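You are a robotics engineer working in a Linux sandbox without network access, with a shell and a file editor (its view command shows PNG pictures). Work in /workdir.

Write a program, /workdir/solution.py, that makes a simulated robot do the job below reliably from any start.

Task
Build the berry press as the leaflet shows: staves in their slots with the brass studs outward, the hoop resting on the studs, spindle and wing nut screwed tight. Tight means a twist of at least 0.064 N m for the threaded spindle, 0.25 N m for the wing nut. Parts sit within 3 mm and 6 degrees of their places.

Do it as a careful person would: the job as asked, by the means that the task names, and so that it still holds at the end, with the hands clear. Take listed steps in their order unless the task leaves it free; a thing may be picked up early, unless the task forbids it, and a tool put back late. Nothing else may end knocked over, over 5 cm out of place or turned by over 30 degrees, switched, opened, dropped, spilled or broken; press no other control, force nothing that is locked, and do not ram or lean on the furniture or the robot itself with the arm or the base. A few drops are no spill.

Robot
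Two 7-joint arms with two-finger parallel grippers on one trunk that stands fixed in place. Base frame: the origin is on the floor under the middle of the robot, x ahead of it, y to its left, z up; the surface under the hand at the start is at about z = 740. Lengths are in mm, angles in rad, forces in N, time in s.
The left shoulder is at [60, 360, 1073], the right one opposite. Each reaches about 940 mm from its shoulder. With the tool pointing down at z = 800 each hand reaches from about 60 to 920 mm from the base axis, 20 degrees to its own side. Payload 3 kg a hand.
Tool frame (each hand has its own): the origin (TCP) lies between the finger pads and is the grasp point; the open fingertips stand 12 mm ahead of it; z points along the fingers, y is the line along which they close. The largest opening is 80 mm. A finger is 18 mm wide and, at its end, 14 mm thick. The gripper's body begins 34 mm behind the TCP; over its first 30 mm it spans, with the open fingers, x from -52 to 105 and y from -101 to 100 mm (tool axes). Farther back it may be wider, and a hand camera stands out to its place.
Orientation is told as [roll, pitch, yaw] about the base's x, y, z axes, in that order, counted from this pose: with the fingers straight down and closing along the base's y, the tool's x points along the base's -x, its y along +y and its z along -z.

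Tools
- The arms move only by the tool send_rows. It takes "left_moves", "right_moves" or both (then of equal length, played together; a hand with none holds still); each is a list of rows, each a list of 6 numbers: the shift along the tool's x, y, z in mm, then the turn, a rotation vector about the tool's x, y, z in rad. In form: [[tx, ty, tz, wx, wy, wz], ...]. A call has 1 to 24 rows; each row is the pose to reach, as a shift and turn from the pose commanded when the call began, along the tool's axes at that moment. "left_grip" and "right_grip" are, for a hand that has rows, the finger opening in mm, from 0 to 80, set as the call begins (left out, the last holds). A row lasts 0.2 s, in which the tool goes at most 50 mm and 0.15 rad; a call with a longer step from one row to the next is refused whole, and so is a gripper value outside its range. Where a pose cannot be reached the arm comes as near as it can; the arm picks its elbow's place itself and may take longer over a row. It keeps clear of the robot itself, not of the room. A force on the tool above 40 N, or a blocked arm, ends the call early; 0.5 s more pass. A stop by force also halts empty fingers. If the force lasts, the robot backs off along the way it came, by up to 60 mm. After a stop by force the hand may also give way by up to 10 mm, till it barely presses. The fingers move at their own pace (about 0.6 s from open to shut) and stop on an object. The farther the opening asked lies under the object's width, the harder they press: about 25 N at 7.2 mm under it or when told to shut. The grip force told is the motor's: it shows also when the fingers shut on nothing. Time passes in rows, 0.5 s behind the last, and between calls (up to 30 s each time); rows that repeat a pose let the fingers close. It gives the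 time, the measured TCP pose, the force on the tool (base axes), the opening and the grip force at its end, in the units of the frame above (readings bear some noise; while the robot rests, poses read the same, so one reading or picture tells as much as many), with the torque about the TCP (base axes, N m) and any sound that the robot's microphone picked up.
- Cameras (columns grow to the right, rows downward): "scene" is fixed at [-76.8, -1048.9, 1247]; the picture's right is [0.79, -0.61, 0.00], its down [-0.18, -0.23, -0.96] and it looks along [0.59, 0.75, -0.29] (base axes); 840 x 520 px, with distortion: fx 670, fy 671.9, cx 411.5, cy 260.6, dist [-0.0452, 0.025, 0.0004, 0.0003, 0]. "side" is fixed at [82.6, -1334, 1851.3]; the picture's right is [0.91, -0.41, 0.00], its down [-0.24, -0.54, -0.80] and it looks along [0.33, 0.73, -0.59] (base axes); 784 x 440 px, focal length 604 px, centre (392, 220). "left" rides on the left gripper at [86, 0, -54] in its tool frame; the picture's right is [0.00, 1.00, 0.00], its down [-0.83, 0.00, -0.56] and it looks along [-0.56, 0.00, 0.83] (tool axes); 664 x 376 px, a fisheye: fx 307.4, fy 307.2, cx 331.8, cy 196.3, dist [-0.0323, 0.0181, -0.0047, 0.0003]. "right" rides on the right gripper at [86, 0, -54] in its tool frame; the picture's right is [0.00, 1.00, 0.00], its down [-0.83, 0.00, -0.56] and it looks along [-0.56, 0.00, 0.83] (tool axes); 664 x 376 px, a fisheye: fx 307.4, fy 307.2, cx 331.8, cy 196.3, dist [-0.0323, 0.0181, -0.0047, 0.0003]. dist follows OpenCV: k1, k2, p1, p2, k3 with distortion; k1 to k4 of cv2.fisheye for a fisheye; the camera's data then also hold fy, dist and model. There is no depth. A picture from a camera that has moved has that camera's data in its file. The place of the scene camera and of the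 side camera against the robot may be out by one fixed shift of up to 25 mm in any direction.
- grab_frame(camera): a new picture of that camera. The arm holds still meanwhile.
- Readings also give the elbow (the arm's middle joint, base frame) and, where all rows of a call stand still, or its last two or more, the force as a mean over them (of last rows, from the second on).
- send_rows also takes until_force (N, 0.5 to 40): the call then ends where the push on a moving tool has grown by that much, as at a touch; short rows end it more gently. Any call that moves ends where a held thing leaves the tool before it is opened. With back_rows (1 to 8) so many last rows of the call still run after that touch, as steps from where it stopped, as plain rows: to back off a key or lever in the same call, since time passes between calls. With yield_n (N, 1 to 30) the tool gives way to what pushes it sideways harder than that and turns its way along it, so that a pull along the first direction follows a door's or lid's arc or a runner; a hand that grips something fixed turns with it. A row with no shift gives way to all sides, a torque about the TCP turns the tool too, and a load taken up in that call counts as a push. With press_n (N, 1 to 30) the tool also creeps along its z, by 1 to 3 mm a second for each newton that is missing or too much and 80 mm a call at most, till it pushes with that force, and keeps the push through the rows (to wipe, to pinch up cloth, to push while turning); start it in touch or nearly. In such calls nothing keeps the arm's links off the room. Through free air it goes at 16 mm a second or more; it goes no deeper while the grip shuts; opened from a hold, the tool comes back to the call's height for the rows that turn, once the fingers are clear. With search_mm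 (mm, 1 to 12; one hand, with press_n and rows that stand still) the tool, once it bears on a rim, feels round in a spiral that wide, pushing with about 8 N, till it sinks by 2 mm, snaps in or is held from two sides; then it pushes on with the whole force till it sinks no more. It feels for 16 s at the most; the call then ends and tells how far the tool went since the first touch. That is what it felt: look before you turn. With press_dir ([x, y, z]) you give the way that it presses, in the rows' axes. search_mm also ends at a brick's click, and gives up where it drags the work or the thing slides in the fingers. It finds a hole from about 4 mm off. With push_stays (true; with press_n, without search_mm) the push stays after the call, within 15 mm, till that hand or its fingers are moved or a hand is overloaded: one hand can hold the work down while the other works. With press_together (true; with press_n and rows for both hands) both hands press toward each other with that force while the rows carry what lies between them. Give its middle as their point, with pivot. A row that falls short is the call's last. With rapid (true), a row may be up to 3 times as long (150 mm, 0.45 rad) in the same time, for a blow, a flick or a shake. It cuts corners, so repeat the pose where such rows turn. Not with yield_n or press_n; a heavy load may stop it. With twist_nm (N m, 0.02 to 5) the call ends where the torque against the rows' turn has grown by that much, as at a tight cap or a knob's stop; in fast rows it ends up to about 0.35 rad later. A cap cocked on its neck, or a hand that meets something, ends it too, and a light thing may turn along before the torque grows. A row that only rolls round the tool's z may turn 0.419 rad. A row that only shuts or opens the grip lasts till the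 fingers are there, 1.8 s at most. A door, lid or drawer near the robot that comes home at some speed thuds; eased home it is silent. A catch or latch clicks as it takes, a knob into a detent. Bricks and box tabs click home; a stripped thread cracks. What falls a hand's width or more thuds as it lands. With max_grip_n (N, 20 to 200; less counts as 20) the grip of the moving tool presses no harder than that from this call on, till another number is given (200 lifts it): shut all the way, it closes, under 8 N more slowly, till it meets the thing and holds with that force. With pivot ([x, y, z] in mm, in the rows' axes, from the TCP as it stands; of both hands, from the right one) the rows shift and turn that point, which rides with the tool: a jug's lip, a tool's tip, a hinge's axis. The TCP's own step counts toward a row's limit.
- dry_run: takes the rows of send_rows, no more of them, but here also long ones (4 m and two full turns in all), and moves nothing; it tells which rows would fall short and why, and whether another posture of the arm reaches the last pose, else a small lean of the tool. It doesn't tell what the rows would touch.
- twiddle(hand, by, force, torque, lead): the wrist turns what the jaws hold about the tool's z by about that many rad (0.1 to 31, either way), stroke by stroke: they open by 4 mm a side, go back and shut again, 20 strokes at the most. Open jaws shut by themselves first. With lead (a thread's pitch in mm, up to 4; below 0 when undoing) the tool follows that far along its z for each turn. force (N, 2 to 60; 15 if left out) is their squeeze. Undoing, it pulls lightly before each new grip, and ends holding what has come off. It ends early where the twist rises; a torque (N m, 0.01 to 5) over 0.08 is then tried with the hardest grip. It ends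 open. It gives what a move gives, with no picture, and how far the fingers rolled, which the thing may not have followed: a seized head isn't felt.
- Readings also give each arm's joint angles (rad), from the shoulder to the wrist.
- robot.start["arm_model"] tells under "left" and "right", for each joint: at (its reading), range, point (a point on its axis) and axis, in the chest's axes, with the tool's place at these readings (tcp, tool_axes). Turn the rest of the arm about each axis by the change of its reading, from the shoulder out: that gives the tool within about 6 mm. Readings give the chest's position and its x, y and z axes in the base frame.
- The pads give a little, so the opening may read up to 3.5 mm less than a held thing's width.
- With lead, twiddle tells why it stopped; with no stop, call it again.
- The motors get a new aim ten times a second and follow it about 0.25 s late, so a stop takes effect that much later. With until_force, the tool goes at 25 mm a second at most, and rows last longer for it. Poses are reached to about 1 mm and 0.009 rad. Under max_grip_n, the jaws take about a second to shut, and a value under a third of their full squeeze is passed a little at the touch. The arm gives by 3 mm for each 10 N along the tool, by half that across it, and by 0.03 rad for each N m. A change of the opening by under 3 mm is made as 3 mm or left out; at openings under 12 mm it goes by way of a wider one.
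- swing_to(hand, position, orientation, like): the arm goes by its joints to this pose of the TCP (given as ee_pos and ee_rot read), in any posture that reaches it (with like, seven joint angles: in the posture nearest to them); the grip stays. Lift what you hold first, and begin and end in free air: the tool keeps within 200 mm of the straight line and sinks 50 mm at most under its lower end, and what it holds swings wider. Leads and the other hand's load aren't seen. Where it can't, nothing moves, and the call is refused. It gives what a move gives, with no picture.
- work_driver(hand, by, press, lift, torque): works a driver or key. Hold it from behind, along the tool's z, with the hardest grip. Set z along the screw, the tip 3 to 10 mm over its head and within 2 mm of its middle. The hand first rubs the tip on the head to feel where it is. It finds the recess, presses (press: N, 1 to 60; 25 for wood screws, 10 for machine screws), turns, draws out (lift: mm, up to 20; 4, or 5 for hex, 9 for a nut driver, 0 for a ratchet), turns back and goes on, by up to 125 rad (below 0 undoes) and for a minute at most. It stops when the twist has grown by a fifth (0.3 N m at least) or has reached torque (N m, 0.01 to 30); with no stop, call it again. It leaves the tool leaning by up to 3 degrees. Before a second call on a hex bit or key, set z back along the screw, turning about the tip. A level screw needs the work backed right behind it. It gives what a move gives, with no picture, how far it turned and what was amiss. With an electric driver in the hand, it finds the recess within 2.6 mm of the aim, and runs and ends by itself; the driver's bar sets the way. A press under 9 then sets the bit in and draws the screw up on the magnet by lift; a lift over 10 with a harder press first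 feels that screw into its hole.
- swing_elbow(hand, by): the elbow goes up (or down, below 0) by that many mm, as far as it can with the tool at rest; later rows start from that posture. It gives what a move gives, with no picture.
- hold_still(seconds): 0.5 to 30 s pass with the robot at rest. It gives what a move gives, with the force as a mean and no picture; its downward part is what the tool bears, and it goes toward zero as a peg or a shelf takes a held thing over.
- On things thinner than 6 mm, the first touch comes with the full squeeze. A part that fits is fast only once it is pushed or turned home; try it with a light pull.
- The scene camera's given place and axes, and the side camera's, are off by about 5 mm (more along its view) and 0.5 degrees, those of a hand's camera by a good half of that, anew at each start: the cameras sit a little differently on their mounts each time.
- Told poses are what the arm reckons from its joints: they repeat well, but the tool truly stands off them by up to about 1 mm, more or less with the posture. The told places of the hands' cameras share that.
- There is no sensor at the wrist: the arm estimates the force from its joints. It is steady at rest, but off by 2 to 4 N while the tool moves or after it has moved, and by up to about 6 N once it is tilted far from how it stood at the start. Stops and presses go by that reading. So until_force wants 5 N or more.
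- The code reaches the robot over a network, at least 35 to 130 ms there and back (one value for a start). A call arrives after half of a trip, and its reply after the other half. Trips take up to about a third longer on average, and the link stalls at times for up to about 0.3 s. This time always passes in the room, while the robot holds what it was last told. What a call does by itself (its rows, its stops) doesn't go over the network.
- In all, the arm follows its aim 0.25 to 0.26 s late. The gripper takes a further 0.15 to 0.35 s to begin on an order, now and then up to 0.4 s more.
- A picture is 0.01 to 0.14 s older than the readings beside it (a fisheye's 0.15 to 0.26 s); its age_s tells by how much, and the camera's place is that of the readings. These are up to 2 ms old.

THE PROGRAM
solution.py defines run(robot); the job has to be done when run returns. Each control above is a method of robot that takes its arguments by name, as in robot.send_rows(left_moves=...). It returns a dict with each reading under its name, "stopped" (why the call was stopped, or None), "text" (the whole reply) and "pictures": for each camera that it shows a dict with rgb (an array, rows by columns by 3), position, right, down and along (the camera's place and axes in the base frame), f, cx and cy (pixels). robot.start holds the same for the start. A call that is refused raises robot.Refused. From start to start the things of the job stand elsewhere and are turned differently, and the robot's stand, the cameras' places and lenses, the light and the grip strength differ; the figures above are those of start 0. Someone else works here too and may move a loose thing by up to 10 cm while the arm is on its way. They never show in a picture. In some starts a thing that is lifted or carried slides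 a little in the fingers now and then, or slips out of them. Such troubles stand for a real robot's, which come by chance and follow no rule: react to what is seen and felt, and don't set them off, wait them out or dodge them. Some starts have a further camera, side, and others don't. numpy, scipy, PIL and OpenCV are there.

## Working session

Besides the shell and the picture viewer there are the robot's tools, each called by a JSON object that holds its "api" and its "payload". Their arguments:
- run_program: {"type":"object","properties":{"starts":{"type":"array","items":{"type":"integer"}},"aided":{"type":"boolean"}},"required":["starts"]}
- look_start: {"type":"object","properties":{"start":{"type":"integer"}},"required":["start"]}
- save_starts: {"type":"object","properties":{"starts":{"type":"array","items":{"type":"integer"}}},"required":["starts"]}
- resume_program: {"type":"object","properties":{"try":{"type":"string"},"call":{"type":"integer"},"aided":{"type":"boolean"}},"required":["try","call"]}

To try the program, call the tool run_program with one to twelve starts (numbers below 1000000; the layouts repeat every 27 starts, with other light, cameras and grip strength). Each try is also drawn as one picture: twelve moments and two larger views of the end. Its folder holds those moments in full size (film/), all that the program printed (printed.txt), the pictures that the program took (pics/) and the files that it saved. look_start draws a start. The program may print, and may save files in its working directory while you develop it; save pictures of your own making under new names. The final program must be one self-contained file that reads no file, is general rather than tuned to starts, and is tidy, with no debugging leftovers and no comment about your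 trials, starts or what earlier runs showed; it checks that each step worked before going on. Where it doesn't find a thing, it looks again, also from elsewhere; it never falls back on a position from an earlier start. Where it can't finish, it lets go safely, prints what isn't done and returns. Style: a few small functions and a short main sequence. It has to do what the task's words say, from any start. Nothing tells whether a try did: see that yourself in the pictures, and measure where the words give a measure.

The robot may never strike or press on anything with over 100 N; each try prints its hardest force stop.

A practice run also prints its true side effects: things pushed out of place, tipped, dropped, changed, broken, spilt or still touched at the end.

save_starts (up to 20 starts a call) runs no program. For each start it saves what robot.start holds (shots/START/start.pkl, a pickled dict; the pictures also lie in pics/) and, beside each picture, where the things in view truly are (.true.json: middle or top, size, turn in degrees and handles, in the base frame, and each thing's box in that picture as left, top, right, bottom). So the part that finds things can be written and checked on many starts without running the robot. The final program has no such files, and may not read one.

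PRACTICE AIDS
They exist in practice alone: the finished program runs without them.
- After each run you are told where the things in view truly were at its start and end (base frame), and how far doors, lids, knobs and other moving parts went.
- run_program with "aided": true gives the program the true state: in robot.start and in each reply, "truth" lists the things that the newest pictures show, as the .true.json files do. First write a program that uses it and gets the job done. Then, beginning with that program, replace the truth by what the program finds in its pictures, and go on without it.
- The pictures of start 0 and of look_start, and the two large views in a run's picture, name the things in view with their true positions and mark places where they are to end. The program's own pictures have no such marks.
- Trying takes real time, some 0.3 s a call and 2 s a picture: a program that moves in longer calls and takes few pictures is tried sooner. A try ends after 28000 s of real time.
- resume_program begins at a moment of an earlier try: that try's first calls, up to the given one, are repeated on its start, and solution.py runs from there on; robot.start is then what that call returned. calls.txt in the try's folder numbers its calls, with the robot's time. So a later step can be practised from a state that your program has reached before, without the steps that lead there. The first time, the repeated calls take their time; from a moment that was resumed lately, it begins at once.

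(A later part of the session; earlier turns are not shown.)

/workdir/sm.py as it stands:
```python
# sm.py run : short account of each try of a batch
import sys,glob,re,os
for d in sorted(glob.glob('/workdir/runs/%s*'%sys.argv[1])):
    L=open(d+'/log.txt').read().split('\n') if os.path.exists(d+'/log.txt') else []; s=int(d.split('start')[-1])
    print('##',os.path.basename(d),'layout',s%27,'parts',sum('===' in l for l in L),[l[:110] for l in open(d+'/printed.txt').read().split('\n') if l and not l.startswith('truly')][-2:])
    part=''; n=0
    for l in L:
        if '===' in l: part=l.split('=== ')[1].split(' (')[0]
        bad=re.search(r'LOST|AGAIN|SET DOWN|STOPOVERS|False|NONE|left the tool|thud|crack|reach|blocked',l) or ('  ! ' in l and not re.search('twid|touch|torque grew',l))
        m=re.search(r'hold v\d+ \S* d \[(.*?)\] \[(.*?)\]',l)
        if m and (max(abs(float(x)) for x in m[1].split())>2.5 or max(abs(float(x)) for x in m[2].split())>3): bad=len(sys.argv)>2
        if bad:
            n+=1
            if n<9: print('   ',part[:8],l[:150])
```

{"api": "run_program", "payload": {"starts": [108,109,110,114,115,117,121,124,127,128,132,134]}}

```text
start 108: the program ran to its end; ended at 141 s after 66 calls; force stops 0; side effects: none; picture: runs/034_start108/film.png
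truly, at the start (base frame, mm): berry press pan middle [842.0, -42.0, 767.0], turned -90.0 degrees; oak stave middle [605.0, 313.0, 800.0], turned -89.0 degrees; oak stave middle [606.0, 261.0, 800.0], turned -89.0 degrees; oak stave middle [607.0, 209.0, 800.0], turned -89.0 degrees; oak stave middle [608.0, 157.0, 800.0], turned -89.0 degrees; oak stave middle [609.0, 105.0, 800.0], turned -89.0 degrees; oak stave middle [665.0, 314.0, 800.0], turned -89.0 degrees; oak stave middle [666.0, 262.0, 800.0], turned -89.0 degrees; oak stave middle [667.0, 210.0, 800.0], turned -89.0 degrees; oak stave middle [668.0, 158.0, 800.0], turned -89.0 degrees; oak stave middle [669.0, 106.0, 800.0], turned -89.0 degrees; steel hoop middle [793.0, 212.0, 758.0], turned -89.0 degrees; strainer disc middle [835.0, -232.0, 761.0], turned -89.0 degrees; return spring middle [765.0, -495.0, 751.0], turned 4.0 degrees; pressure plate middle [640.0, -201.0, 765.0], turned -32.0 degrees; dark spacer middle [837.0, -335.0, 758.0], turned -89.0 degrees
truly, at the end (base frame, mm): berry press pan middle [842.0, -42.0, 767.0], turned -90.0 degrees; oak stave middle [605.0, 313.0, 800.0], turned -89.0 degrees; oak stave middle [606.0, 261.0, 800.0], turned -89.0 degrees; oak stave middle [607.0, 209.0, 800.0], turned -89.0 degrees; oak stave middle [608.0, 157.0, 800.0], turned -89.0 degrees; oak stave middle [609.0, 105.0, 800.0], turned -89.0 degrees; oak stave middle [665.0, 314.0, 800.0], turned -89.0 degrees; oak stave middle [666.0, 262.0, 800.0], turned -89.0 degrees; oak stave middle [667.0, 210.0, 800.0], turned -89.0 degrees; oak stave middle [668.0, 158.0, 800.0], turned -89.0 degrees; oak stave middle [669.0, 106.0, 800.0], turned -89.0 degrees; steel hoop middle [793.0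, 212.0, 758.0], turned -89.0 degrees; strainer disc middle [835.0, -232.0, 761.0], turned -89.0 degrees; return spring middle [765.0, -495.0, 751.0], turned 4.0 degrees; pressure plate middle [640.0, -201.0, 765.0], turned -32.0 degrees; dark spacer middle [837.0, -335.0, 758.0], turned -89.0 degrees
Not finished: the spring is nowhere to be seen. Still to fit: spindle, strainer disc, spring, stave, stave, stave, stave, stave, stave, stave, stave, stave, stave, hoop, pressure plate, spacer, spacer, washer, wing nut

start 109: the program ran to its end; ended at 977 s after 564 calls; force stops 0; side effects: none; picture: runs/034_start109/film.png
truly, at the start (base frame, mm): berry press pan middle [822.0, 50.0, 767.0], turned 77.0 degrees; oak stave middle [607.0, 420.0, 800.0], turned -91.0 degrees; oak stave middle [607.0, 368.0, 800.0], turned -91.0 degrees; oak stave middle [606.0, 316.0, 800.0], turned -91.0 degrees; oak stave middle [605.0, 264.0, 800.0], turned -91.0 degrees; oak stave middle [605.0, 212.0, 800.0], turned -91.0 degrees; oak stave middle [667.0, 419.0, 800.0], turned -91.0 degrees; oak stave middle [667.0, 367.0, 800.0], turned -91.0 degrees; oak stave middle [666.0, 315.0, 800.0], turned -91.0 degrees; oak stave middle [665.0, 263.0, 800.0], turned -91.0 degrees; oak stave middle [665.0, 211.0, 800.0], turned -91.0 degrees; steel hoop middle [792.0, 314.0, 758.0], turned -91.0 degrees; strainer disc middle [822.0, -131.0, 761.0], turned -91.0 degrees; return spring middle [622.0, -240.0, 778.0], turned -104.0 degrees; pressure plate middle [702.0, -132.0, 765.0], turned -91.0 degrees; dark spacer middle [821.0, -234.0, 758.0], turned -91.0 degrees
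truly, at the end (base frame, mm): berry press pan middle [634.0, 44.0, 767.0], turned 72.0 degrees; oak stave middle [602.0, -3.0, 824.0], turned -18.0 degrees; oak stave middle [664.0, 17.0, 824.0], turned 54.0 degrees; oak stave middle [663.0, 81.0, 824.0], turned 126.0 degrees; oak stave middle [602.0, 101.0, 824.0], turned -161.0 degrees; oak stave middle [575.0, 16.0, 824.0], turned -54.0 degrees; oak stave middle [575.0, 81.0, 824.0], turned -126.0 degrees; oak stave middle [674.0, 49.0, 824.0], turned 90.0 degrees; oak stave middle [635.0, 101.0, 824.0], turned 162.0 degrees; oak stave middle [564.0, 49.0, 824.0], turned -90.0 degrees; oak stave middle [636.0, -4.0, 824.0], turned 18.0 degrees; steel hoop middle [620.0, 49.0, 860.0], turned -144.0 degrees; strainer disc middle [620.0, 49.0, 785.0], turned -98.0 degrees; return spring middle [620.0, 49.0, 824.0], turned -117.0 degrees; pressure plate middle [619.0, 49.0, 867.0], turned -31.0 degrees; dark spacer middle [619.0, 48.0, 890.0], turned -74.0 degrees
Not finished: the spacer cannot be gripped. Still to fit: spacer, washer, wing nut

start 110: the program ran to its end; ended at 147 s after 66 calls; force stops 0; side effects: none; picture: runs/034_start110/film.png
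truly, at the start (base frame, mm): berry press pan middle [844.0, 11.0, 767.0], turned 91.0 degrees; oak stave middle [613.0, 365.0, 800.0], turned -89.0 degrees; oak stave middle [614.0, 313.0, 800.0], turned -89.0 degrees; oak stave middle [615.0, 261.0, 800.0], turned -89.0 degrees; oak stave middle [616.0, 209.0, 800.0], turned -89.0 degrees; oak stave middle [618.0, 157.0, 800.0], turned -89.0 degrees; oak stave middle [673.0, 366.0, 800.0], turned -89.0 degrees; oak stave middle [674.0, 314.0, 800.0], turned -89.0 degrees; oak stave middle [675.0, 262.0, 800.0], turned -89.0 degrees; oak stave middle [676.0, 210.0, 800.0], turned -89.0 degrees; oak stave middle [678.0, 158.0, 800.0], turned -89.0 degrees; steel hoop middle [801.0, 265.0, 758.0], turned -89.0 degrees; strainer disc middle [834.0, -149.0, 761.0], turned 4.0 degrees; return spring middle [737.0, -446.0, 751.0], turned 180.0 degrees; pressure plate middle [727.0, -184.0, 765.0], turned -89.0 degrees; dark spacer middle [798.0, -426.0, 753.0], turned 124.0 degrees
truly, at the end (base frame, mm): berry press pan middle [844.0, 11.0, 767.0], turned 91.0 degrees; oak stave middle [613.0, 365.0, 800.0], turned -89.0 degrees; oak stave middle [614.0, 313.0, 800.0], turned -89.0 degrees; oak stave middle [615.0, 261.0, 800.0], turned -89.0 degrees; oak stave middle [616.0, 209.0, 800.0], turned -89.0 degrees; oak stave middle [618.0, 157.0, 800.0], turned -89.0 degrees; oak stave middle [673.0, 366.0, 800.0], turned -89.0 degrees; oak stave middle [674.0, 314.0, 800.0], turned -89.0 degrees; oak stave middle [675.0, 262.0, 800.0], turned -89.0 degrees; oak stave middle [676.0, 210.0, 800.0], turned -89.0 degrees; oak stave middle [678.0, 158.0, 800.0], turned -89.0 degrees; steel hoop middle [801.0, 265.0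, 758.0], turned -89.0 degrees; strainer disc middle [834.0, -149.0, 761.0], turned 4.0 degrees; return spring middle [737.0, -446.0, 751.0], turned 180.0 degrees; pressure plate middle [727.0, -184.0, 765.0], turned -89.0 degrees; dark spacer middle [798.0, -426.0, 753.0], turned 124.0 degrees
Not finished: the spring is nowhere to be seen. Still to fit: spindle, strainer disc, spring, stave, stave, stave, stave, stave, stave, stave, stave, stave, stave, hoop, pressure plate, spacer, spacer, washer, wing nut

start 114: the program ran to its end; ended at 938 s after 522 calls; force stops 0; side effects: none; picture: runs/034_start114/film.png
truly, at the start (base frame, mm): berry press pan middle [841.0, 0.0, 767.0], turned -88.0 degrees; oak stave middle [639.0, 364.0, 800.0], turned -92.0 degrees; oak stave middle [637.0, 312.0, 800.0], turned -92.0 degrees; oak stave middle [636.0, 260.0, 800.0], turned -92.0 degrees; oak stave middle [634.0, 208.0, 800.0], turned -92.0 degrees; oak stave middle [633.0, 156.0, 800.0], turned -92.0 degrees; oak stave middle [699.0, 362.0, 800.0], turned -92.0 degrees; oak stave middle [697.0, 310.0, 800.0], turned -92.0 degrees; oak stave middle [696.0, 258.0, 800.0], turned -92.0 degrees; oak stave middle [694.0, 206.0, 800.0], turned -92.0 degrees; oak stave middle [693.0, 154.0, 800.0], turned -92.0 degrees; steel hoop middle [822.0, 254.0, 758.0], turned -92.0 degrees; strainer disc middle [844.0, -191.0, 761.0], turned -92.0 degrees; return spring middle [559.0, -368.0, 751.0], turned 86.0 degrees; pressure plate middle [724.0, -190.0, 765.0], turned -92.0 degrees; dark spacer middle [841.0, -294.0, 758.0], turned -92.0 degrees
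truly, at the end (base frame, mm): berry press pan middle [629.0, 13.0, 767.0], turned -90.0 degrees; oak stave middle [613.0, 57.0, 824.0], turned -144.0 degrees; oak stave middle [612.0, -32.0, 824.0], turned -36.0 degrees; oak stave middle [677.0, -32.0, 824.0], turned 36.0 degrees; oak stave middle [697.0, -4.0, 824.0], turned 72.0 degrees; oak stave middle [644.0, -42.0, 824.0], turned -1.0 degrees; oak stave middle [593.0, -4.0, 824.0], turned -71.0 degrees; oak stave middle [677.0, 57.0, 824.0], turned 143.0 degrees; oak stave middle [698.0, 30.0, 824.0], turned 107.0 degrees; oak stave middle [645.0, 68.0, 824.0], turned 180.0 degrees; oak stave middle [593.0, 30.0, 824.0], turned -108.0 degrees; steel hoop middle [646.0, 13.0, 860.0], turned -90.0 degrees; strainer disc middle [645.0, 13.0, 785.0], turned -105.0 degrees; return spring middle [644.0, 13.0, 824.0], turned -90.0 degrees; pressure plate middle [645.0, 12.0, 867.0], turned -46.0 degrees; dark spacer middle [645.0, 12.0, 906.0], turned -78.0 degrees
Not finished: no hand can get at the wing nut. Still to fit: wing nut

start 115: the program ran to its end; ended at 157 s after 70 calls; force stops 0; side effects: none; picture: runs/034_start115/film.png
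truly, at the start (base frame, mm): berry press pan middle [833.0, -36.0, 767.0], turned -92.0 degrees; oak stave middle [629.0, 321.0, 800.0], turned -90.0 degrees; oak stave middle [629.0, 269.0, 800.0], turned -90.0 degrees; oak stave middle [629.0, 217.0, 800.0], turned -90.0 degrees; oak stave middle [628.0, 165.0, 800.0], turned -90.0 degrees; oak stave middle [628.0, 113.0, 800.0], turned -90.0 degrees; oak stave middle [689.0, 320.0, 800.0], turned -90.0 degrees; oak stave middle [689.0, 268.0, 800.0], turned -90.0 degrees; oak stave middle [689.0, 216.0, 800.0], turned -90.0 degrees; oak stave middle [688.0, 164.0, 800.0], turned -90.0 degrees; oak stave middle [688.0, 112.0, 800.0], turned -90.0 degrees; steel hoop middle [815.0, 215.0, 758.0], turned -90.0 degrees; strainer disc middle [919.0, -242.0, 758.0], turned 92.0 degrees; return spring middle [674.0, -492.0, 751.0], turned -177.0 degrees; pressure plate middle [689.0, -202.0, 765.0], turned 84.0 degrees; dark spacer middle [838.0, -474.0, 753.0], turned -117.0 degrees
truly, at the end (base frame, mm): berry press pan middle [833.0, -36.0, 767.0], turned -92.0 degrees; oak stave middle [629.0, 321.0, 800.0], turned -90.0 degrees; oak stave middle [629.0, 269.0, 800.0], turned -90.0 degrees; oak stave middle [629.0, 217.0, 800.0], turned -90.0 degrees; oak stave middle [628.0, 165.0, 800.0], turned -90.0 degrees; oak stave middle [628.0, 113.0, 800.0], turned -90.0 degrees; oak stave middle [689.0, 320.0, 800.0], turned -90.0 degrees; oak stave middle [689.0, 268.0, 800.0], turned -90.0 degrees; oak stave middle [689.0, 216.0, 800.0], turned -90.0 degrees; oak stave middle [688.0, 164.0, 800.0], turned -90.0 degrees; oak stave middle [688.0, 112.0, 800.0], turned -90.0 degrees; steel hoop middle [815.0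, 215.0, 758.0], turned -90.0 degrees; strainer disc middle [919.0, -242.0, 758.0], turned 92.0 degrees; return spring middle [674.0, -492.0, 751.0], turned -177.0 degrees; pressure plate middle [689.0, -202.0, 765.0], turned 84.0 degrees; dark spacer middle [838.0, -474.0, 753.0], turned -117.0 degrees
Not finished: the spring is nowhere to be seen. Still to fit: spindle, strainer disc, spring, stave, stave, stave, stave, stave, stave, stave, stave, stave, stave, hoop, pressure plate, spacer, spacer, washer, wing nut

start 117: the program ran to its end; ended at 979 s after 555 calls; force stops 0; side effects: none; picture: runs/034_start117/film.png
truly, at the start (base frame, mm): berry press pan middle [812.0, -47.0, 767.0], turned -93.0 degrees; oak stave middle [614.0, 314.0, 800.0], turned -90.0 degrees; oak stave middle [614.0, 262.0, 800.0], turned -90.0 degrees; oak stave middle [614.0, 210.0, 800.0], turned -90.0 degrees; oak stave middle [615.0, 158.0, 800.0], turned -90.0 degrees; oak stave middle [615.0, 106.0, 800.0], turned -90.0 degrees; oak stave middle [674.0, 314.0, 800.0], turned -90.0 degrees; oak stave middle [674.0, 262.0, 800.0], turned -90.0 degrees; oak stave middle [674.0, 210.0, 800.0], turned -90.0 degrees; oak stave middle [675.0, 158.0, 800.0], turned -90.0 degrees; oak stave middle [675.0, 106.0, 800.0], turned -90.0 degrees; steel hoop middle [800.0, 211.0, 758.0], turned -90.0 degrees; strainer disc middle [824.0, -210.0, 761.0], turned 102.0 degrees; return spring middle [740.0, -459.0, 778.0], turned -123.0 degrees; pressure plate middle [604.0, -214.0, 765.0], turned 179.0 degrees; dark spacer middle [839.0, -337.0, 758.0], turned -90.0 degrees
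truly, at the end (base frame, mm): berry press pan middle [613.0, -23.0, 767.0], turned -94.0 degrees; oak stave middle [632.0, 30.0, 824.0], turned 176.0 degrees; oak stave middle [577.0, -4.0, 824.0], turned -112.0 degrees; oak stave middle [593.0, -67.0, 824.0], turned -39.0 degrees; oak stave middle [679.0, -45.0, 824.0], turned 68.0 degrees; oak stave middle [624.0, -79.0, 824.0], turned -4.0 degrees; oak stave middle [664.0, 18.0, 824.0], turned 140.0 degrees; oak stave middle [599.0, 22.0, 824.0], turned -148.0 degrees; oak stave middle [682.0, -11.0, 824.0], turned 105.0 degrees; oak stave middle [658.0, -71.0, 824.0], turned 32.0 degrees; oak stave middle [575.0, -38.0, 824.0], turned -76.0 degrees; steel hoop middle [629.0, -24.0, 860.0], turned -93.0 degrees; strainer disc middle [629.0, -25.0, 785.0], turned 75.0 degrees; return spring middle [628.0, -24.0, 824.0], turned -116.0 degrees; pressure plate middle [628.0, -24.0, 867.0], turned -118.0 degrees; dark spacer middle [629.0, -24.0, 906.0], turned -93.0 degrees
Not finished: no hand can get at the wing nut. Still to fit: wing nut

start 121: the program ran to its end; ended at 1059 s after 594 calls; force stops 0; side effects: none; picture: runs/034_start121/film.png
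truly, at the start (base frame, mm): berry press pan middle [826.0, 32.0, 767.0], turned -92.0 degrees; oak stave middle [614.0, 419.0, 800.0], turned -90.0 degrees; oak stave middle [614.0, 367.0, 800.0], turned -90.0 degrees; oak stave middle [614.0, 315.0, 800.0], turned -90.0 degrees; oak stave middle [614.0, 263.0, 800.0], turned -90.0 degrees; oak stave middle [614.0, 211.0, 800.0], turned -90.0 degrees; oak stave middle [674.0, 419.0, 800.0], turned -90.0 degrees; oak stave middle [674.0, 367.0, 800.0], turned -90.0 degrees; oak stave middle [674.0, 315.0, 800.0], turned -90.0 degrees; oak stave middle [674.0, 263.0, 800.0], turned -90.0 degrees; oak stave middle [674.0, 211.0, 800.0], turned -90.0 degrees; steel hoop middle [800.0, 315.0, 758.0], turned -90.0 degrees; strainer disc middle [835.0, -130.0, 761.0], turned -90.0 degrees; return spring middle [606.0, -245.0, 778.0], turned 105.0 degrees; pressure plate middle [715.0, -132.0, 765.0], turned -90.0 degrees; dark spacer middle [790.0, -375.0, 753.0], turned -125.0 degrees
truly, at the end (base frame, mm): berry press pan middle [611.0, 55.0, 767.0], turned -97.0 degrees; oak stave middle [681.0, 64.0, 824.0], turned 101.0 degrees; oak stave middle [633.0, 108.0, 824.0], turned 173.0 degrees; oak stave middle [576.0, 77.0, 824.0], turned -115.0 degrees; oak stave middle [653.0, 5.0, 824.0], turned 29.0 degrees; oak stave middle [620.0, -1.0, 824.0], turned -7.0 degrees; oak stave middle [573.0, 42.0, 824.0], turned -79.0 degrees; oak stave middle [676.0, 30.0, 824.0], turned 65.0 degrees; oak stave middle [664.0, 93.0, 824.0], turned 136.0 degrees; oak stave middle [600.0, 101.0, 824.0], turned -151.0 degrees; oak stave middle [589.0, 13.0, 824.0], turned -43.0 degrees; steel hoop middle [626.0, 52.0, 860.0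], turned -97.0 degrees; strainer disc middle [626.0, 52.0, 785.0], turned -98.0 degrees; return spring middle [627.0, 53.0, 824.0], turned 106.0 degrees; pressure plate middle [626.0, 54.0, 867.0], turned -30.0 degrees; dark spacer middle [627.0, 53.0, 906.0], turned -138.0 degrees
Not finished: no hand can get at the wing nut. Still to fit: wing nut

start 124: the program ran to its end; ended at 802 s after 388 calls; force stops 0; side effects: none; picture: runs/034_start124/film.png
truly, at the start (base frame, mm): berry press pan middle [798.0, -4.0, 767.0], turned -97.0 degrees; oak stave middle [614.0, 369.0, 800.0], turned -90.0 degrees; oak stave middle [614.0, 317.0, 800.0], turned -90.0 degrees; oak stave middle [614.0, 265.0, 800.0], turned -90.0 degrees; oak stave middle [614.0, 213.0, 800.0], turned -90.0 degrees; oak stave middle [614.0, 161.0, 800.0], turned -90.0 degrees; oak stave middle [674.0, 369.0, 800.0], turned -90.0 degrees; oak stave middle [674.0, 317.0, 800.0], turned -90.0 degrees; oak stave middle [674.0, 265.0, 800.0], turned -90.0 degrees; oak stave middle [674.0, 213.0, 800.0], turned -90.0 degrees; oak stave middle [674.0, 161.0, 800.0], turned -90.0 degrees; steel hoop middle [800.0, 265.0, 758.0], turned -90.0 degrees; strainer disc middle [835.0, -180.0, 761.0], turned -90.0 degrees; return spring middle [938.0, -301.0, 751.0], turned -90.0 degrees; pressure plate middle [715.0, -182.0, 765.0], turned -90.0 degrees; dark spacer middle [835.0, -283.0, 758.0], turned -90.0 degrees
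truly, at the end (base frame, mm): berry press pan middle [611.0, 33.0, 767.0], turned -98.0 degrees; oak stave middle [614.0, 369.0, 800.0], turned -90.0 degrees; oak stave middle [614.0, 317.0, 800.0], turned -90.0 degrees; oak stave middle [614.0, 265.0, 800.0], turned -90.0 degrees; oak stave middle [676.0, 7.0, 824.0], turned 64.0 degrees; oak stave middle [619.0, -23.0, 824.0], turned -8.0 degrees; oak stave middle [573.0, 21.0, 824.0], turned -79.0 degrees; oak stave middle [665.0, 71.0, 824.0], turned 136.0 degrees; oak stave middle [601.0, 80.0, 824.0], turned -152.0 degrees; oak stave middle [674.0, 213.0, 800.0], turned -90.0 degrees; oak stave middle [592.0, -6.0, 819.0], turned -43.0 degrees; steel hoop middle [800.0, 265.0, 758.0], turned -90.0 degrees; strainer disc middle [626.0, 32.0, 785.0], turned -98.0 degrees; return spring middle [626.0, 30.0, 824.0], turned -119.0 degrees; pressure plate middle [715.0, -182.0, 765.0], turned -90.0 degrees; dark spacer middle [835.0, -283.0, 758.0], turned -90.0 degrees
Not finished: no hand can get at the stave. Still to fit: stave, stave, stave, stave, stave, hoop, pressure plate, spacer, spacer, washer, wing nut

start 127: the program ran to its end; ended at 1006 s after 551 calls; force stops 0; side effects: none; picture: runs/034_start127/film.png
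truly, at the start (base frame, mm): berry press pan middle [790.0, 34.0, 767.0], turned -90.0 degrees; oak stave middle [605.0, 404.0, 800.0], turned -89.0 degrees; oak stave middle [606.0, 352.0, 800.0], turned -89.0 degrees; oak stave middle [606.0, 300.0, 800.0], turned -89.0 degrees; oak stave middle [607.0, 248.0, 800.0], turned -89.0 degrees; oak stave middle [608.0, 196.0, 800.0], turned -89.0 degrees; oak stave middle [665.0, 405.0, 800.0], turned -89.0 degrees; oak stave middle [666.0, 353.0, 800.0], turned -89.0 degrees; oak stave middle [666.0, 301.0, 800.0], turned -89.0 degrees; oak stave middle [667.0, 249.0, 800.0], turned -89.0 degrees; oak stave middle [668.0, 197.0, 800.0], turned -89.0 degrees; steel hoop middle [792.0, 304.0, 758.0], turned -89.0 degrees; strainer disc middle [917.0, -140.0, 757.0], turned -92.0 degrees; return spring middle [762.0, -108.0, 778.0], turned 93.0 degrees; pressure plate middle [581.0, -96.0, 764.0], turned 33.0 degrees; dark spacer middle [837.0, -244.0, 758.0], turned -89.0 degrees
truly, at the end (base frame, mm): berry press pan middle [607.0, 45.0, 767.0], turned -85.0 degrees; oak stave middle [658.0, 5.0, 824.0], turned 41.0 degrees; oak stave middle [673.0, 68.0, 824.0], turned 113.0 degrees; oak stave middle [618.0, 101.0, 824.0], turned -174.0 degrees; oak stave middle [569.0, 58.0, 824.0], turned -103.0 degrees; oak stave middle [572.0, 25.0, 824.0], turned -67.0 degrees; oak stave middle [676.0, 35.0, 824.0], turned 77.0 degrees; oak stave middle [651.0, 94.0, 824.0], turned 149.0 degrees; oak stave middle [586.0, 88.0, 824.0], turned -139.0 degrees; oak stave middle [594.0, -1.0, 824.0], turned -31.0 degrees; oak stave middle [628.0, -9.0, 824.0], turned 5.0 degrees; steel hoop middle [623.0, 47.0, 860.0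], turned -84.0 degrees; strainer disc middle [623.0, 47.0, 785.0], turned -133.0 degrees; return spring middle [623.0, 47.0, 824.0], turned 79.0 degrees; pressure plate middle [623.0, 46.0, 867.0], turned 49.0 degrees; dark spacer middle [622.0, 46.0, 906.0], turned -79.0 degrees
Not finished: no hand can get at the wing nut. Still to fit: wing nut

start 128: the program ran to its end; ended at 171 s after 71 calls; force stops 0; side effects: none; picture: runs/034_start128/film.png
truly, at the start (base frame, mm): berry press pan middle [805.0, 148.0, 767.0], turned -87.0 degrees; oak stave middle [613.0, 511.0, 800.0], turned -90.0 degrees; oak stave middle [613.0, 459.0, 800.0], turned -90.0 degrees; oak stave middle [614.0, 407.0, 800.0], turned -90.0 degrees; oak stave middle [614.0, 355.0, 800.0], turned -90.0 degrees; oak stave middle [614.0, 303.0, 800.0], turned -90.0 degrees; oak stave middle [673.0, 511.0, 800.0], turned -90.0 degrees; oak stave middle [673.0, 459.0, 800.0], turned -90.0 degrees; oak stave middle [674.0, 407.0, 800.0], turned -90.0 degrees; oak stave middle [674.0, 355.0, 800.0], turned -90.0 degrees; oak stave middle [674.0, 303.0, 800.0], turned -90.0 degrees; steel hoop middle [800.0, 408.0, 758.0], turned -90.0 degrees; strainer disc middle [838.0, -36.0, 761.0], turned -90.0 degrees; return spring middle [770.0, -296.0, 751.0], turned -178.0 degrees; pressure plate middle [615.0, 15.0, 765.0], turned 104.0 degrees; dark spacer middle [839.0, -139.0, 758.0], turned -90.0 degrees
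truly, at the end (base frame, mm): berry press pan middle [805.0, 148.0, 767.0], turned -87.0 degrees; oak stave middle [613.0, 511.0, 800.0], turned -90.0 degrees; oak stave middle [613.0, 459.0, 800.0], turned -90.0 degrees; oak stave middle [614.0, 407.0, 800.0], turned -90.0 degrees; oak stave middle [614.0, 355.0, 800.0], turned -90.0 degrees; oak stave middle [614.0, 303.0, 800.0], turned -90.0 degrees; oak stave middle [673.0, 511.0, 800.0], turned -90.0 degrees; oak stave middle [673.0, 459.0, 800.0], turned -90.0 degrees; oak stave middle [674.0, 407.0, 800.0], turned -90.0 degrees; oak stave middle [674.0, 355.0, 800.0], turned -90.0 degrees; oak stave middle [674.0, 303.0, 800.0], turned -90.0 degrees; steel hoop middle [800.0, 408.0, 758.0], turned -90.0 degrees; strainer disc middle [838.0, -36.0, 761.0], turned -90.0 degrees; return spring middle [770.0, -296.0, 751.0], turned -178.0 degrees; pressure plate middle [615.0, 15.0, 765.0], turned 104.0 degrees; dark spacer middle [839.0, -139.0, 758.0], turned -90.0 degrees
Not finished: the spring is nowhere to be seen. Still to fit: spindle, strainer disc, spring, stave, stave, stave, stave, stave, stave, stave, stave, stave, stave, hoop, pressure plate, spacer, spacer, washer, wing nut

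start 132: the program ran to its end; ended at 1149 s after 645 calls; force stops 1, the hardest at 40 N; side effects: none; picture: runs/034_start132/film.png
truly, at the start (base frame, mm): berry press pan middle [806.0, -159.0, 767.0], turned -90.0 degrees; oak stave middle [656.0, 221.0, 800.0], turned -93.0 degrees; oak stave middle [653.0, 169.0, 800.0], turned -93.0 degrees; oak stave middle [650.0, 117.0, 800.0], turned -93.0 degrees; oak stave middle [647.0, 65.0, 800.0], turned -93.0 degrees; oak stave middle [644.0, 13.0, 800.0], turned -93.0 degrees; oak stave middle [715.0, 218.0, 800.0], turned -93.0 degrees; oak stave middle [713.0, 166.0, 800.0], turned -93.0 degrees; oak stave middle [710.0, 114.0, 800.0], turned -93.0 degrees; oak stave middle [707.0, 62.0, 800.0], turned -93.0 degrees; oak stave middle [704.0, 10.0, 800.0], turned -93.0 degrees; steel hoop middle [836.0, 107.0, 758.0], turned -93.0 degrees; strainer disc middle [847.0, -339.0, 761.0], turned -93.0 degrees; return spring middle [701.0, -541.0, 778.0], turned 175.0 degrees; pressure plate middle [620.0, -266.0, 764.0], turned -131.0 degrees; dark spacer middle [841.0, -442.0, 758.0], turned -93.0 degrees
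truly, at the end (base frame, mm): berry press pan middle [636.0, -110.0, 767.0], turned -93.0 degrees; oak stave middle [621.0, -65.0, 824.0], turned -147.0 degrees; oak stave middle [704.0, -96.0, 824.0], turned 105.0 degrees; oak stave middle [682.0, -157.0, 824.0], turned 33.0 degrees; oak stave middle [617.0, -154.0, 824.0], turned -39.0 degrees; oak stave middle [703.0, -130.0, 824.0], turned 69.0 degrees; oak stave middle [686.0, -67.0, 824.0], turned 141.0 degrees; oak stave middle [654.0, -56.0, 824.0], turned 177.0 degrees; oak stave middle [600.0, -91.0, 824.0], turned -111.0 degrees; oak stave middle [648.0, -166.0, 824.0], turned -3.0 degrees; oak stave middle [598.0, -126.0, 824.0], turned -75.0 degrees; steel hoop middle [652.0, -110.0, 860.0], turned -92.0 degrees; strainer disc middle [651.0, -111.0, 785.0], turned -138.0 degrees; return spring middle [652.0, -110.0, 824.0], turned 162.0 degrees; pressure plate middle [651.0, -111.0, 867.0], turned -114.0 degrees; dark spacer middle [652.0, -111.0, 890.0], turned -46.0 degrees

start 134: the program ran to its end; ended at 988 s after 394 calls; force stops 0; side effects: none; picture: runs/034_start134/film.png
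truly, at the start (base frame, mm): berry press pan middle [818.0, -156.0, 767.0], turned -84.0 degrees; oak stave middle [610.0, 211.0, 800.0], turned -88.0 degrees; oak stave middle [611.0, 159.0, 800.0], turned -88.0 degrees; oak stave middle [613.0, 107.0, 800.0], turned -88.0 degrees; oak stave middle [614.0, 55.0, 800.0], turned -88.0 degrees; oak stave middle [616.0, 3.0, 800.0], turned -88.0 degrees; oak stave middle [670.0, 212.0, 800.0], turned -88.0 degrees; oak stave middle [671.0, 160.0, 800.0], turned -88.0 degrees; oak stave middle [673.0, 109.0, 800.0], turned -88.0 degrees; oak stave middle [674.0, 57.0, 800.0], turned -88.0 degrees; oak stave middle [676.0, 5.0, 800.0], turned -88.0 degrees; steel hoop middle [799.0, 112.0, 758.0], turned -88.0 degrees; strainer disc middle [847.0, -332.0, 761.0], turned -88.0 degrees; return spring middle [561.0, -527.0, 751.0], turned -84.0 degrees; pressure plate middle [598.0, -306.0, 765.0], turned 132.0 degrees; dark spacer middle [850.0, -434.0, 758.0], turned -88.0 degrees
truly, at the end (base frame, mm): berry press pan middle [618.0, -119.0, 767.0], turned -82.0 degrees; oak stave middle [610.0, 211.0, 800.0], turned -88.0 degrees; oak stave middle [611.0, 159.0, 800.0], turned -88.0 degrees; oak stave middle [613.0, 107.0, 800.0], turned -88.0 degrees; oak stave middle [614.0, 55.0, 800.0], turned -88.0 degrees; oak stave middle [616.0, 3.0, 800.0], turned -88.0 degrees; oak stave middle [670.0, 212.0, 800.0], turned -88.0 degrees; oak stave middle [671.0, 160.0, 800.0], turned -88.0 degrees; oak stave middle [673.0, 109.0, 800.0], turned -88.0 degrees; oak stave middle [675.0, 57.0, 800.0], turned -88.0 degrees; oak stave middle [676.0, 5.0, 800.0], turned -88.0 degrees; steel hoop middle [799.0, 112.0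, 758.0], turned -88.0 degrees; strainer disc middle [847.0, -331.0, 761.0], turned -88.0 degrees; return spring middle [561.0, -527.0, 751.0], turned -84.0 degrees; pressure plate middle [597.0, -306.0, 765.0], turned 132.0 degrees; dark spacer middle [850.0, -434.0, 758.0], turned -88.0 degrees
Not finished: no hand can get at the spindle. Still to fit: spindle, strainer disc, spring, stave, stave, stave, stave, stave, stave, stave, stave, stave, stave, hoop, pressure plate, spacer, spacer, washer, wing nut
```

```bash
cd /workdir; python3 sm.py 034
```

```text
## 034_start108 layout 0 parts 0 ['Not finished: the spring is nowhere to be seen. Still to fit: spindle, strainer disc, spring, stave, stave, st']
## 034_start109 layout 1 parts 17 ['Not finished: the spacer cannot be gripped. Still to fit: spacer, washer, wing nut']
    pressure [456 825s]   follow v72 pressure plate False 0.15/0.14 [ 704.6 -132.3  751.3] tilt 0 d [0. 0. 0. 0. 0. 0.]
    pressure [460 829s]   follow v73 pressure plate False 0.16/0.18 [ 704.6 -132.3  751.3] tilt 0 d [0. 0. 0. 0. 0. 0.]
    pressure [464 833s]   FOUND AGAIN pressure plate [ 664.9 -196.6  751.     0.     0.    -0.6]
    spacer [503 889s]   follow v81 spacer False 0.33/0.43 [ 519.1 -501.4  762.2] tilt 82 d [-0.  0.  0. -0.  0.  0.]
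    spacer [507 895s]   FOUND AGAIN spacer [ 528.3 -508.8  760.5   -0.5   60.3    0.8]
    spacer [511 900s]   follow v83 spacer False 0.28/0.27 [ 528.3 -508.8  760.5] tilt 60 d [-0.  0.  0.  0.  0. -0.]
    spacer [515 906s]   FOUND AGAIN spacer [ 528.6 -511.9  761.6   -0.1   61.2    0.2]
    spacer [519 912s]   follow v85 spacer False 0.26/0.26 [ 528.6 -511.9  761.6] tilt 61 d [ 0.  0.  0. -0.  0.  0.]
## 034_start110 layout 2 parts 0 ['Not finished: the spring is nowhere to be seen. Still to fit: spindle, strainer disc, spring, stave, stave, st']
## 034_start114 layout 6 parts 19 ['Not finished: no hand can get at the wing nut. Still to fit: wing nut']
    hoop [402 739s]   ! send l the held thing left the tool [807.2, 304.9, 960.4] [-0.2, 2.5, -0.3] 0.0 {'heard': 'thud'}
    hoop [408 745s]   LOST
    wing nut [508 886s] plan wing nut NONE
    wing nut [508 886s]   STOPOVERS 0 None cpu 6
    wing nut [508 886s] plan wing nut NONE
    wing nut [512 896s]   FOUND AGAIN wing nut [ 594.3 -149.1  750.4   51.2  -82.7  -67.6]
    wing nut [512 896s] plan wing nut NONE
    wing nut [512 896s]   STOPOVERS 0 None cpu 9
## 034_start115 layout 7 parts 0 ['Not finished: the spring is nowhere to be seen. Still to fit: spindle, strainer disc, spring, stave, stave, st']
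## 034_start117 layout 9 parts 19 ['Not finished: no hand can get at the wing nut. Still to fit: wing nut']
    spindle [79 152s]   follow v18 spindle False 0.49 [ 848.1 -414.5  748.6] tilt 0 d [0. 0. 0. 0. 0. 0.]
    spindle [83 156s]   FOUND AGAIN spindle [ 852.2 -413.2  748.7    0.     0.     0.4]
    spacer [495 870s]   INSPECT v84 False 0.86/0.52
    spacer [499 876s]   FOUND AGAIN spacer [627.4 -23.2 898.5  -0.5   0.3  18.5]
    wing nut [541 937s] plan wing nut NONE
    wing nut [541 937s]   STOPOVERS 0 None cpu 5
    wing nut [541 937s] plan wing nut NONE
    wing nut [545 948s]   FOUND AGAIN wing nut [ 577.6 -363.4  750.    57.7  -77.   -59.7]
## 034_start121 layout 13 parts 19 ['Not finished: no hand can get at the wing nut. Still to fit: wing nut']
    strainer [127 324s]   follow v25 pan False 0.42 [626.5  53.4 739.7] tilt 0 d [ 0.  0.  0.  0.  0. -0.]
    strainer [127 324s]   lowered False height 171.5
    strainer [135 335s]   SET DOWN [ 834.6 -130.1  750.7    0.     0.     0.4]
    pressure [474 860s]   ! send r the held thing left the tool [713.9, -132.3, 938.1] [0.2, -0.7, 0.3] 0.0 
    pressure [480 865s]   LOST
    wing nut [572 998s]   ! send l the held thing left the tool [559.6, -305.2, 881.8] [-2.2, 2.3, 2.2] 0.0 
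    wing nut [580 1012s]   LOST
    wing nut [580 1012s] plan wing nut NONE
## 034_start124 layout 16 parts 9 ['Not finished: no hand can get at the stave. Still to fit: stave, stave, stave, stave, stave, hoop, pressure pl']
    stave [361 703s]   INSPECT v60 False 0.87/0.34
    stave [365 708s]   follow v61 stave False 0.41 [588.5  -8.8 786.9] tilt 0 d [ 0. -0.  0. -0.  0. -0.]
    stave [369 711s]   FOUND AGAIN stave [ 740.2 -121.3  746.    56.1   68.3   66.5]
    stave [369 711s] plan stave NONE
    stave [369 711s]   STOPOVERS 0 None cpu 5
    stave [369 711s] plan stave NONE
    stave [373 745s]   follow v63 stave False 0.24/0.39 [ 740.2 -121.3  746. ] tilt 82 d [ 0.  0.  0. -0. -0.  0.]
    stave [377 749s]   FOUND AGAIN stave [ 638.3 -119.6  745.1  -58.3   67.6  -67.3]
## 034_start127 layout 19 parts 19 ['Not finished: no hand can get at the wing nut. Still to fit: wing nut']
    wing nut [528 944s] plan wing nut NONE
    wing nut [528 944s]   STOPOVERS 0 None cpu 6
    wing nut [528 944s] plan wing nut NONE
    wing nut [532 955s]   follow v90 wing nut False 0.50/0.56 [ 582.8 -322.5  742.7] tilt 95 d [-0.  0.  0. -0.  0.  0.]
    wing nut [540 966s]   FOUND AGAIN wing nut [ 581.  -322.3  747.7   82.9  -73.7  -79.2]
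    wing nut [540 966s] plan wing nut NONE
    wing nut [540 966s]   STOPOVERS 0 None cpu 8
    wing nut [540 966s] plan wing nut NONE
## 034_start128 layout 20 parts 0 ['Not finished: the spring is nowhere to be seen. Still to fit: spindle, strainer disc, spring, stave, stave, st']
## 034_start132 layout 24 parts 19 []
    hoop [431 789s]   ! send l F passed its limit at 40 N (the readings are from after the stop) [839.4, 181.1, 764.4] [-0.5, -0.9, -0.8] 23.9 
    pressure [458 827s]   follow v76 pressure plate False 0.23/0.28 [ 624.3 -261.6  741.3] tilt 13 d [ 0.  0.  0. -0. -0.  0.]
    pressure [462 833s]   follow v77 pressure plate False 0.37/0.35 [ 624.3 -261.6  741.3] tilt 13 d [ 0.  0.  0. -0. -0.  0.]
    pressure [474 845s]   FOUND AGAIN pressure plate [ 622.  -268.8  746.3  -13.     0.9    3. ]
    pressure [478 851s]   follow v81 pressure plate False 0.26/0.31 [ 622.  -268.8  746.3] tilt 13 d [ 0.  0.  0.  0. -0. -0.]
    pressure [482 856s]   FOUND AGAIN pressure plate [ 620.2 -269.1  748.5  -12.8    0.6    2.9]
    pressure [486 862s]   follow v83 pressure plate False 0.20/0.24 [ 620.2 -269.1  748.5] tilt 13 d [ 0.  0. -0.  0. -0. -0.]
    pressure [490 867s]   FOUND AGAIN pressure plate [ 620.3 -269.2  748.6  -12.8    0.9    2.9]
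## 034_start134 layout 26 parts 1 ['Not finished: no hand can get at the spindle. Still to fit: spindle, strainer disc, spring, stave, stave, stav']
    spindle [87 162s]   ! send r the held thing left the tool [863.6, -511.6, 1013.0] [0.3, -1.0, -0.8] 0.0 
    spindle [127 271s]   LOST
    spindle [127 271s] plan spindle NONE
    spindle [127 271s]   STOPOVERS 0 None cpu 4
    spindle [127 271s] plan spindle NONE
    spindle [131 284s]   follow v29 spindle False 0.18/0.12 [ 899.  -508.7  749.2] tilt 93 d [ 0. -0.  0. -0. -0. -0.]
    spindle [169 391s]   FOUND AGAIN spindle [ 901.5 -508.7  748.5   -6.6   92.7    6.3]
    spindle [169 391s] plan spindle NONE
```

```bash
cd /workdir && wc -l src/*.py && ls runs | tail -20
```

```text
  158 src/a_geometry.py
  112 src/b_things.py
  163 src/c_vision.py
  113 src/d_hand.py
  222 src/e_scene.py
   99 src/f_plan.py
  287 src/g_work.py
 1154 total
029_start66
030_start66
031_start66
032_start66
033_start100
033_start105
033_start81
033_start87
034_start108
034_start109
034_start110
034_start114
034_start115
034_start117
034_start121
034_start124
034_start127
034_start128
034_start132
034_start134
```

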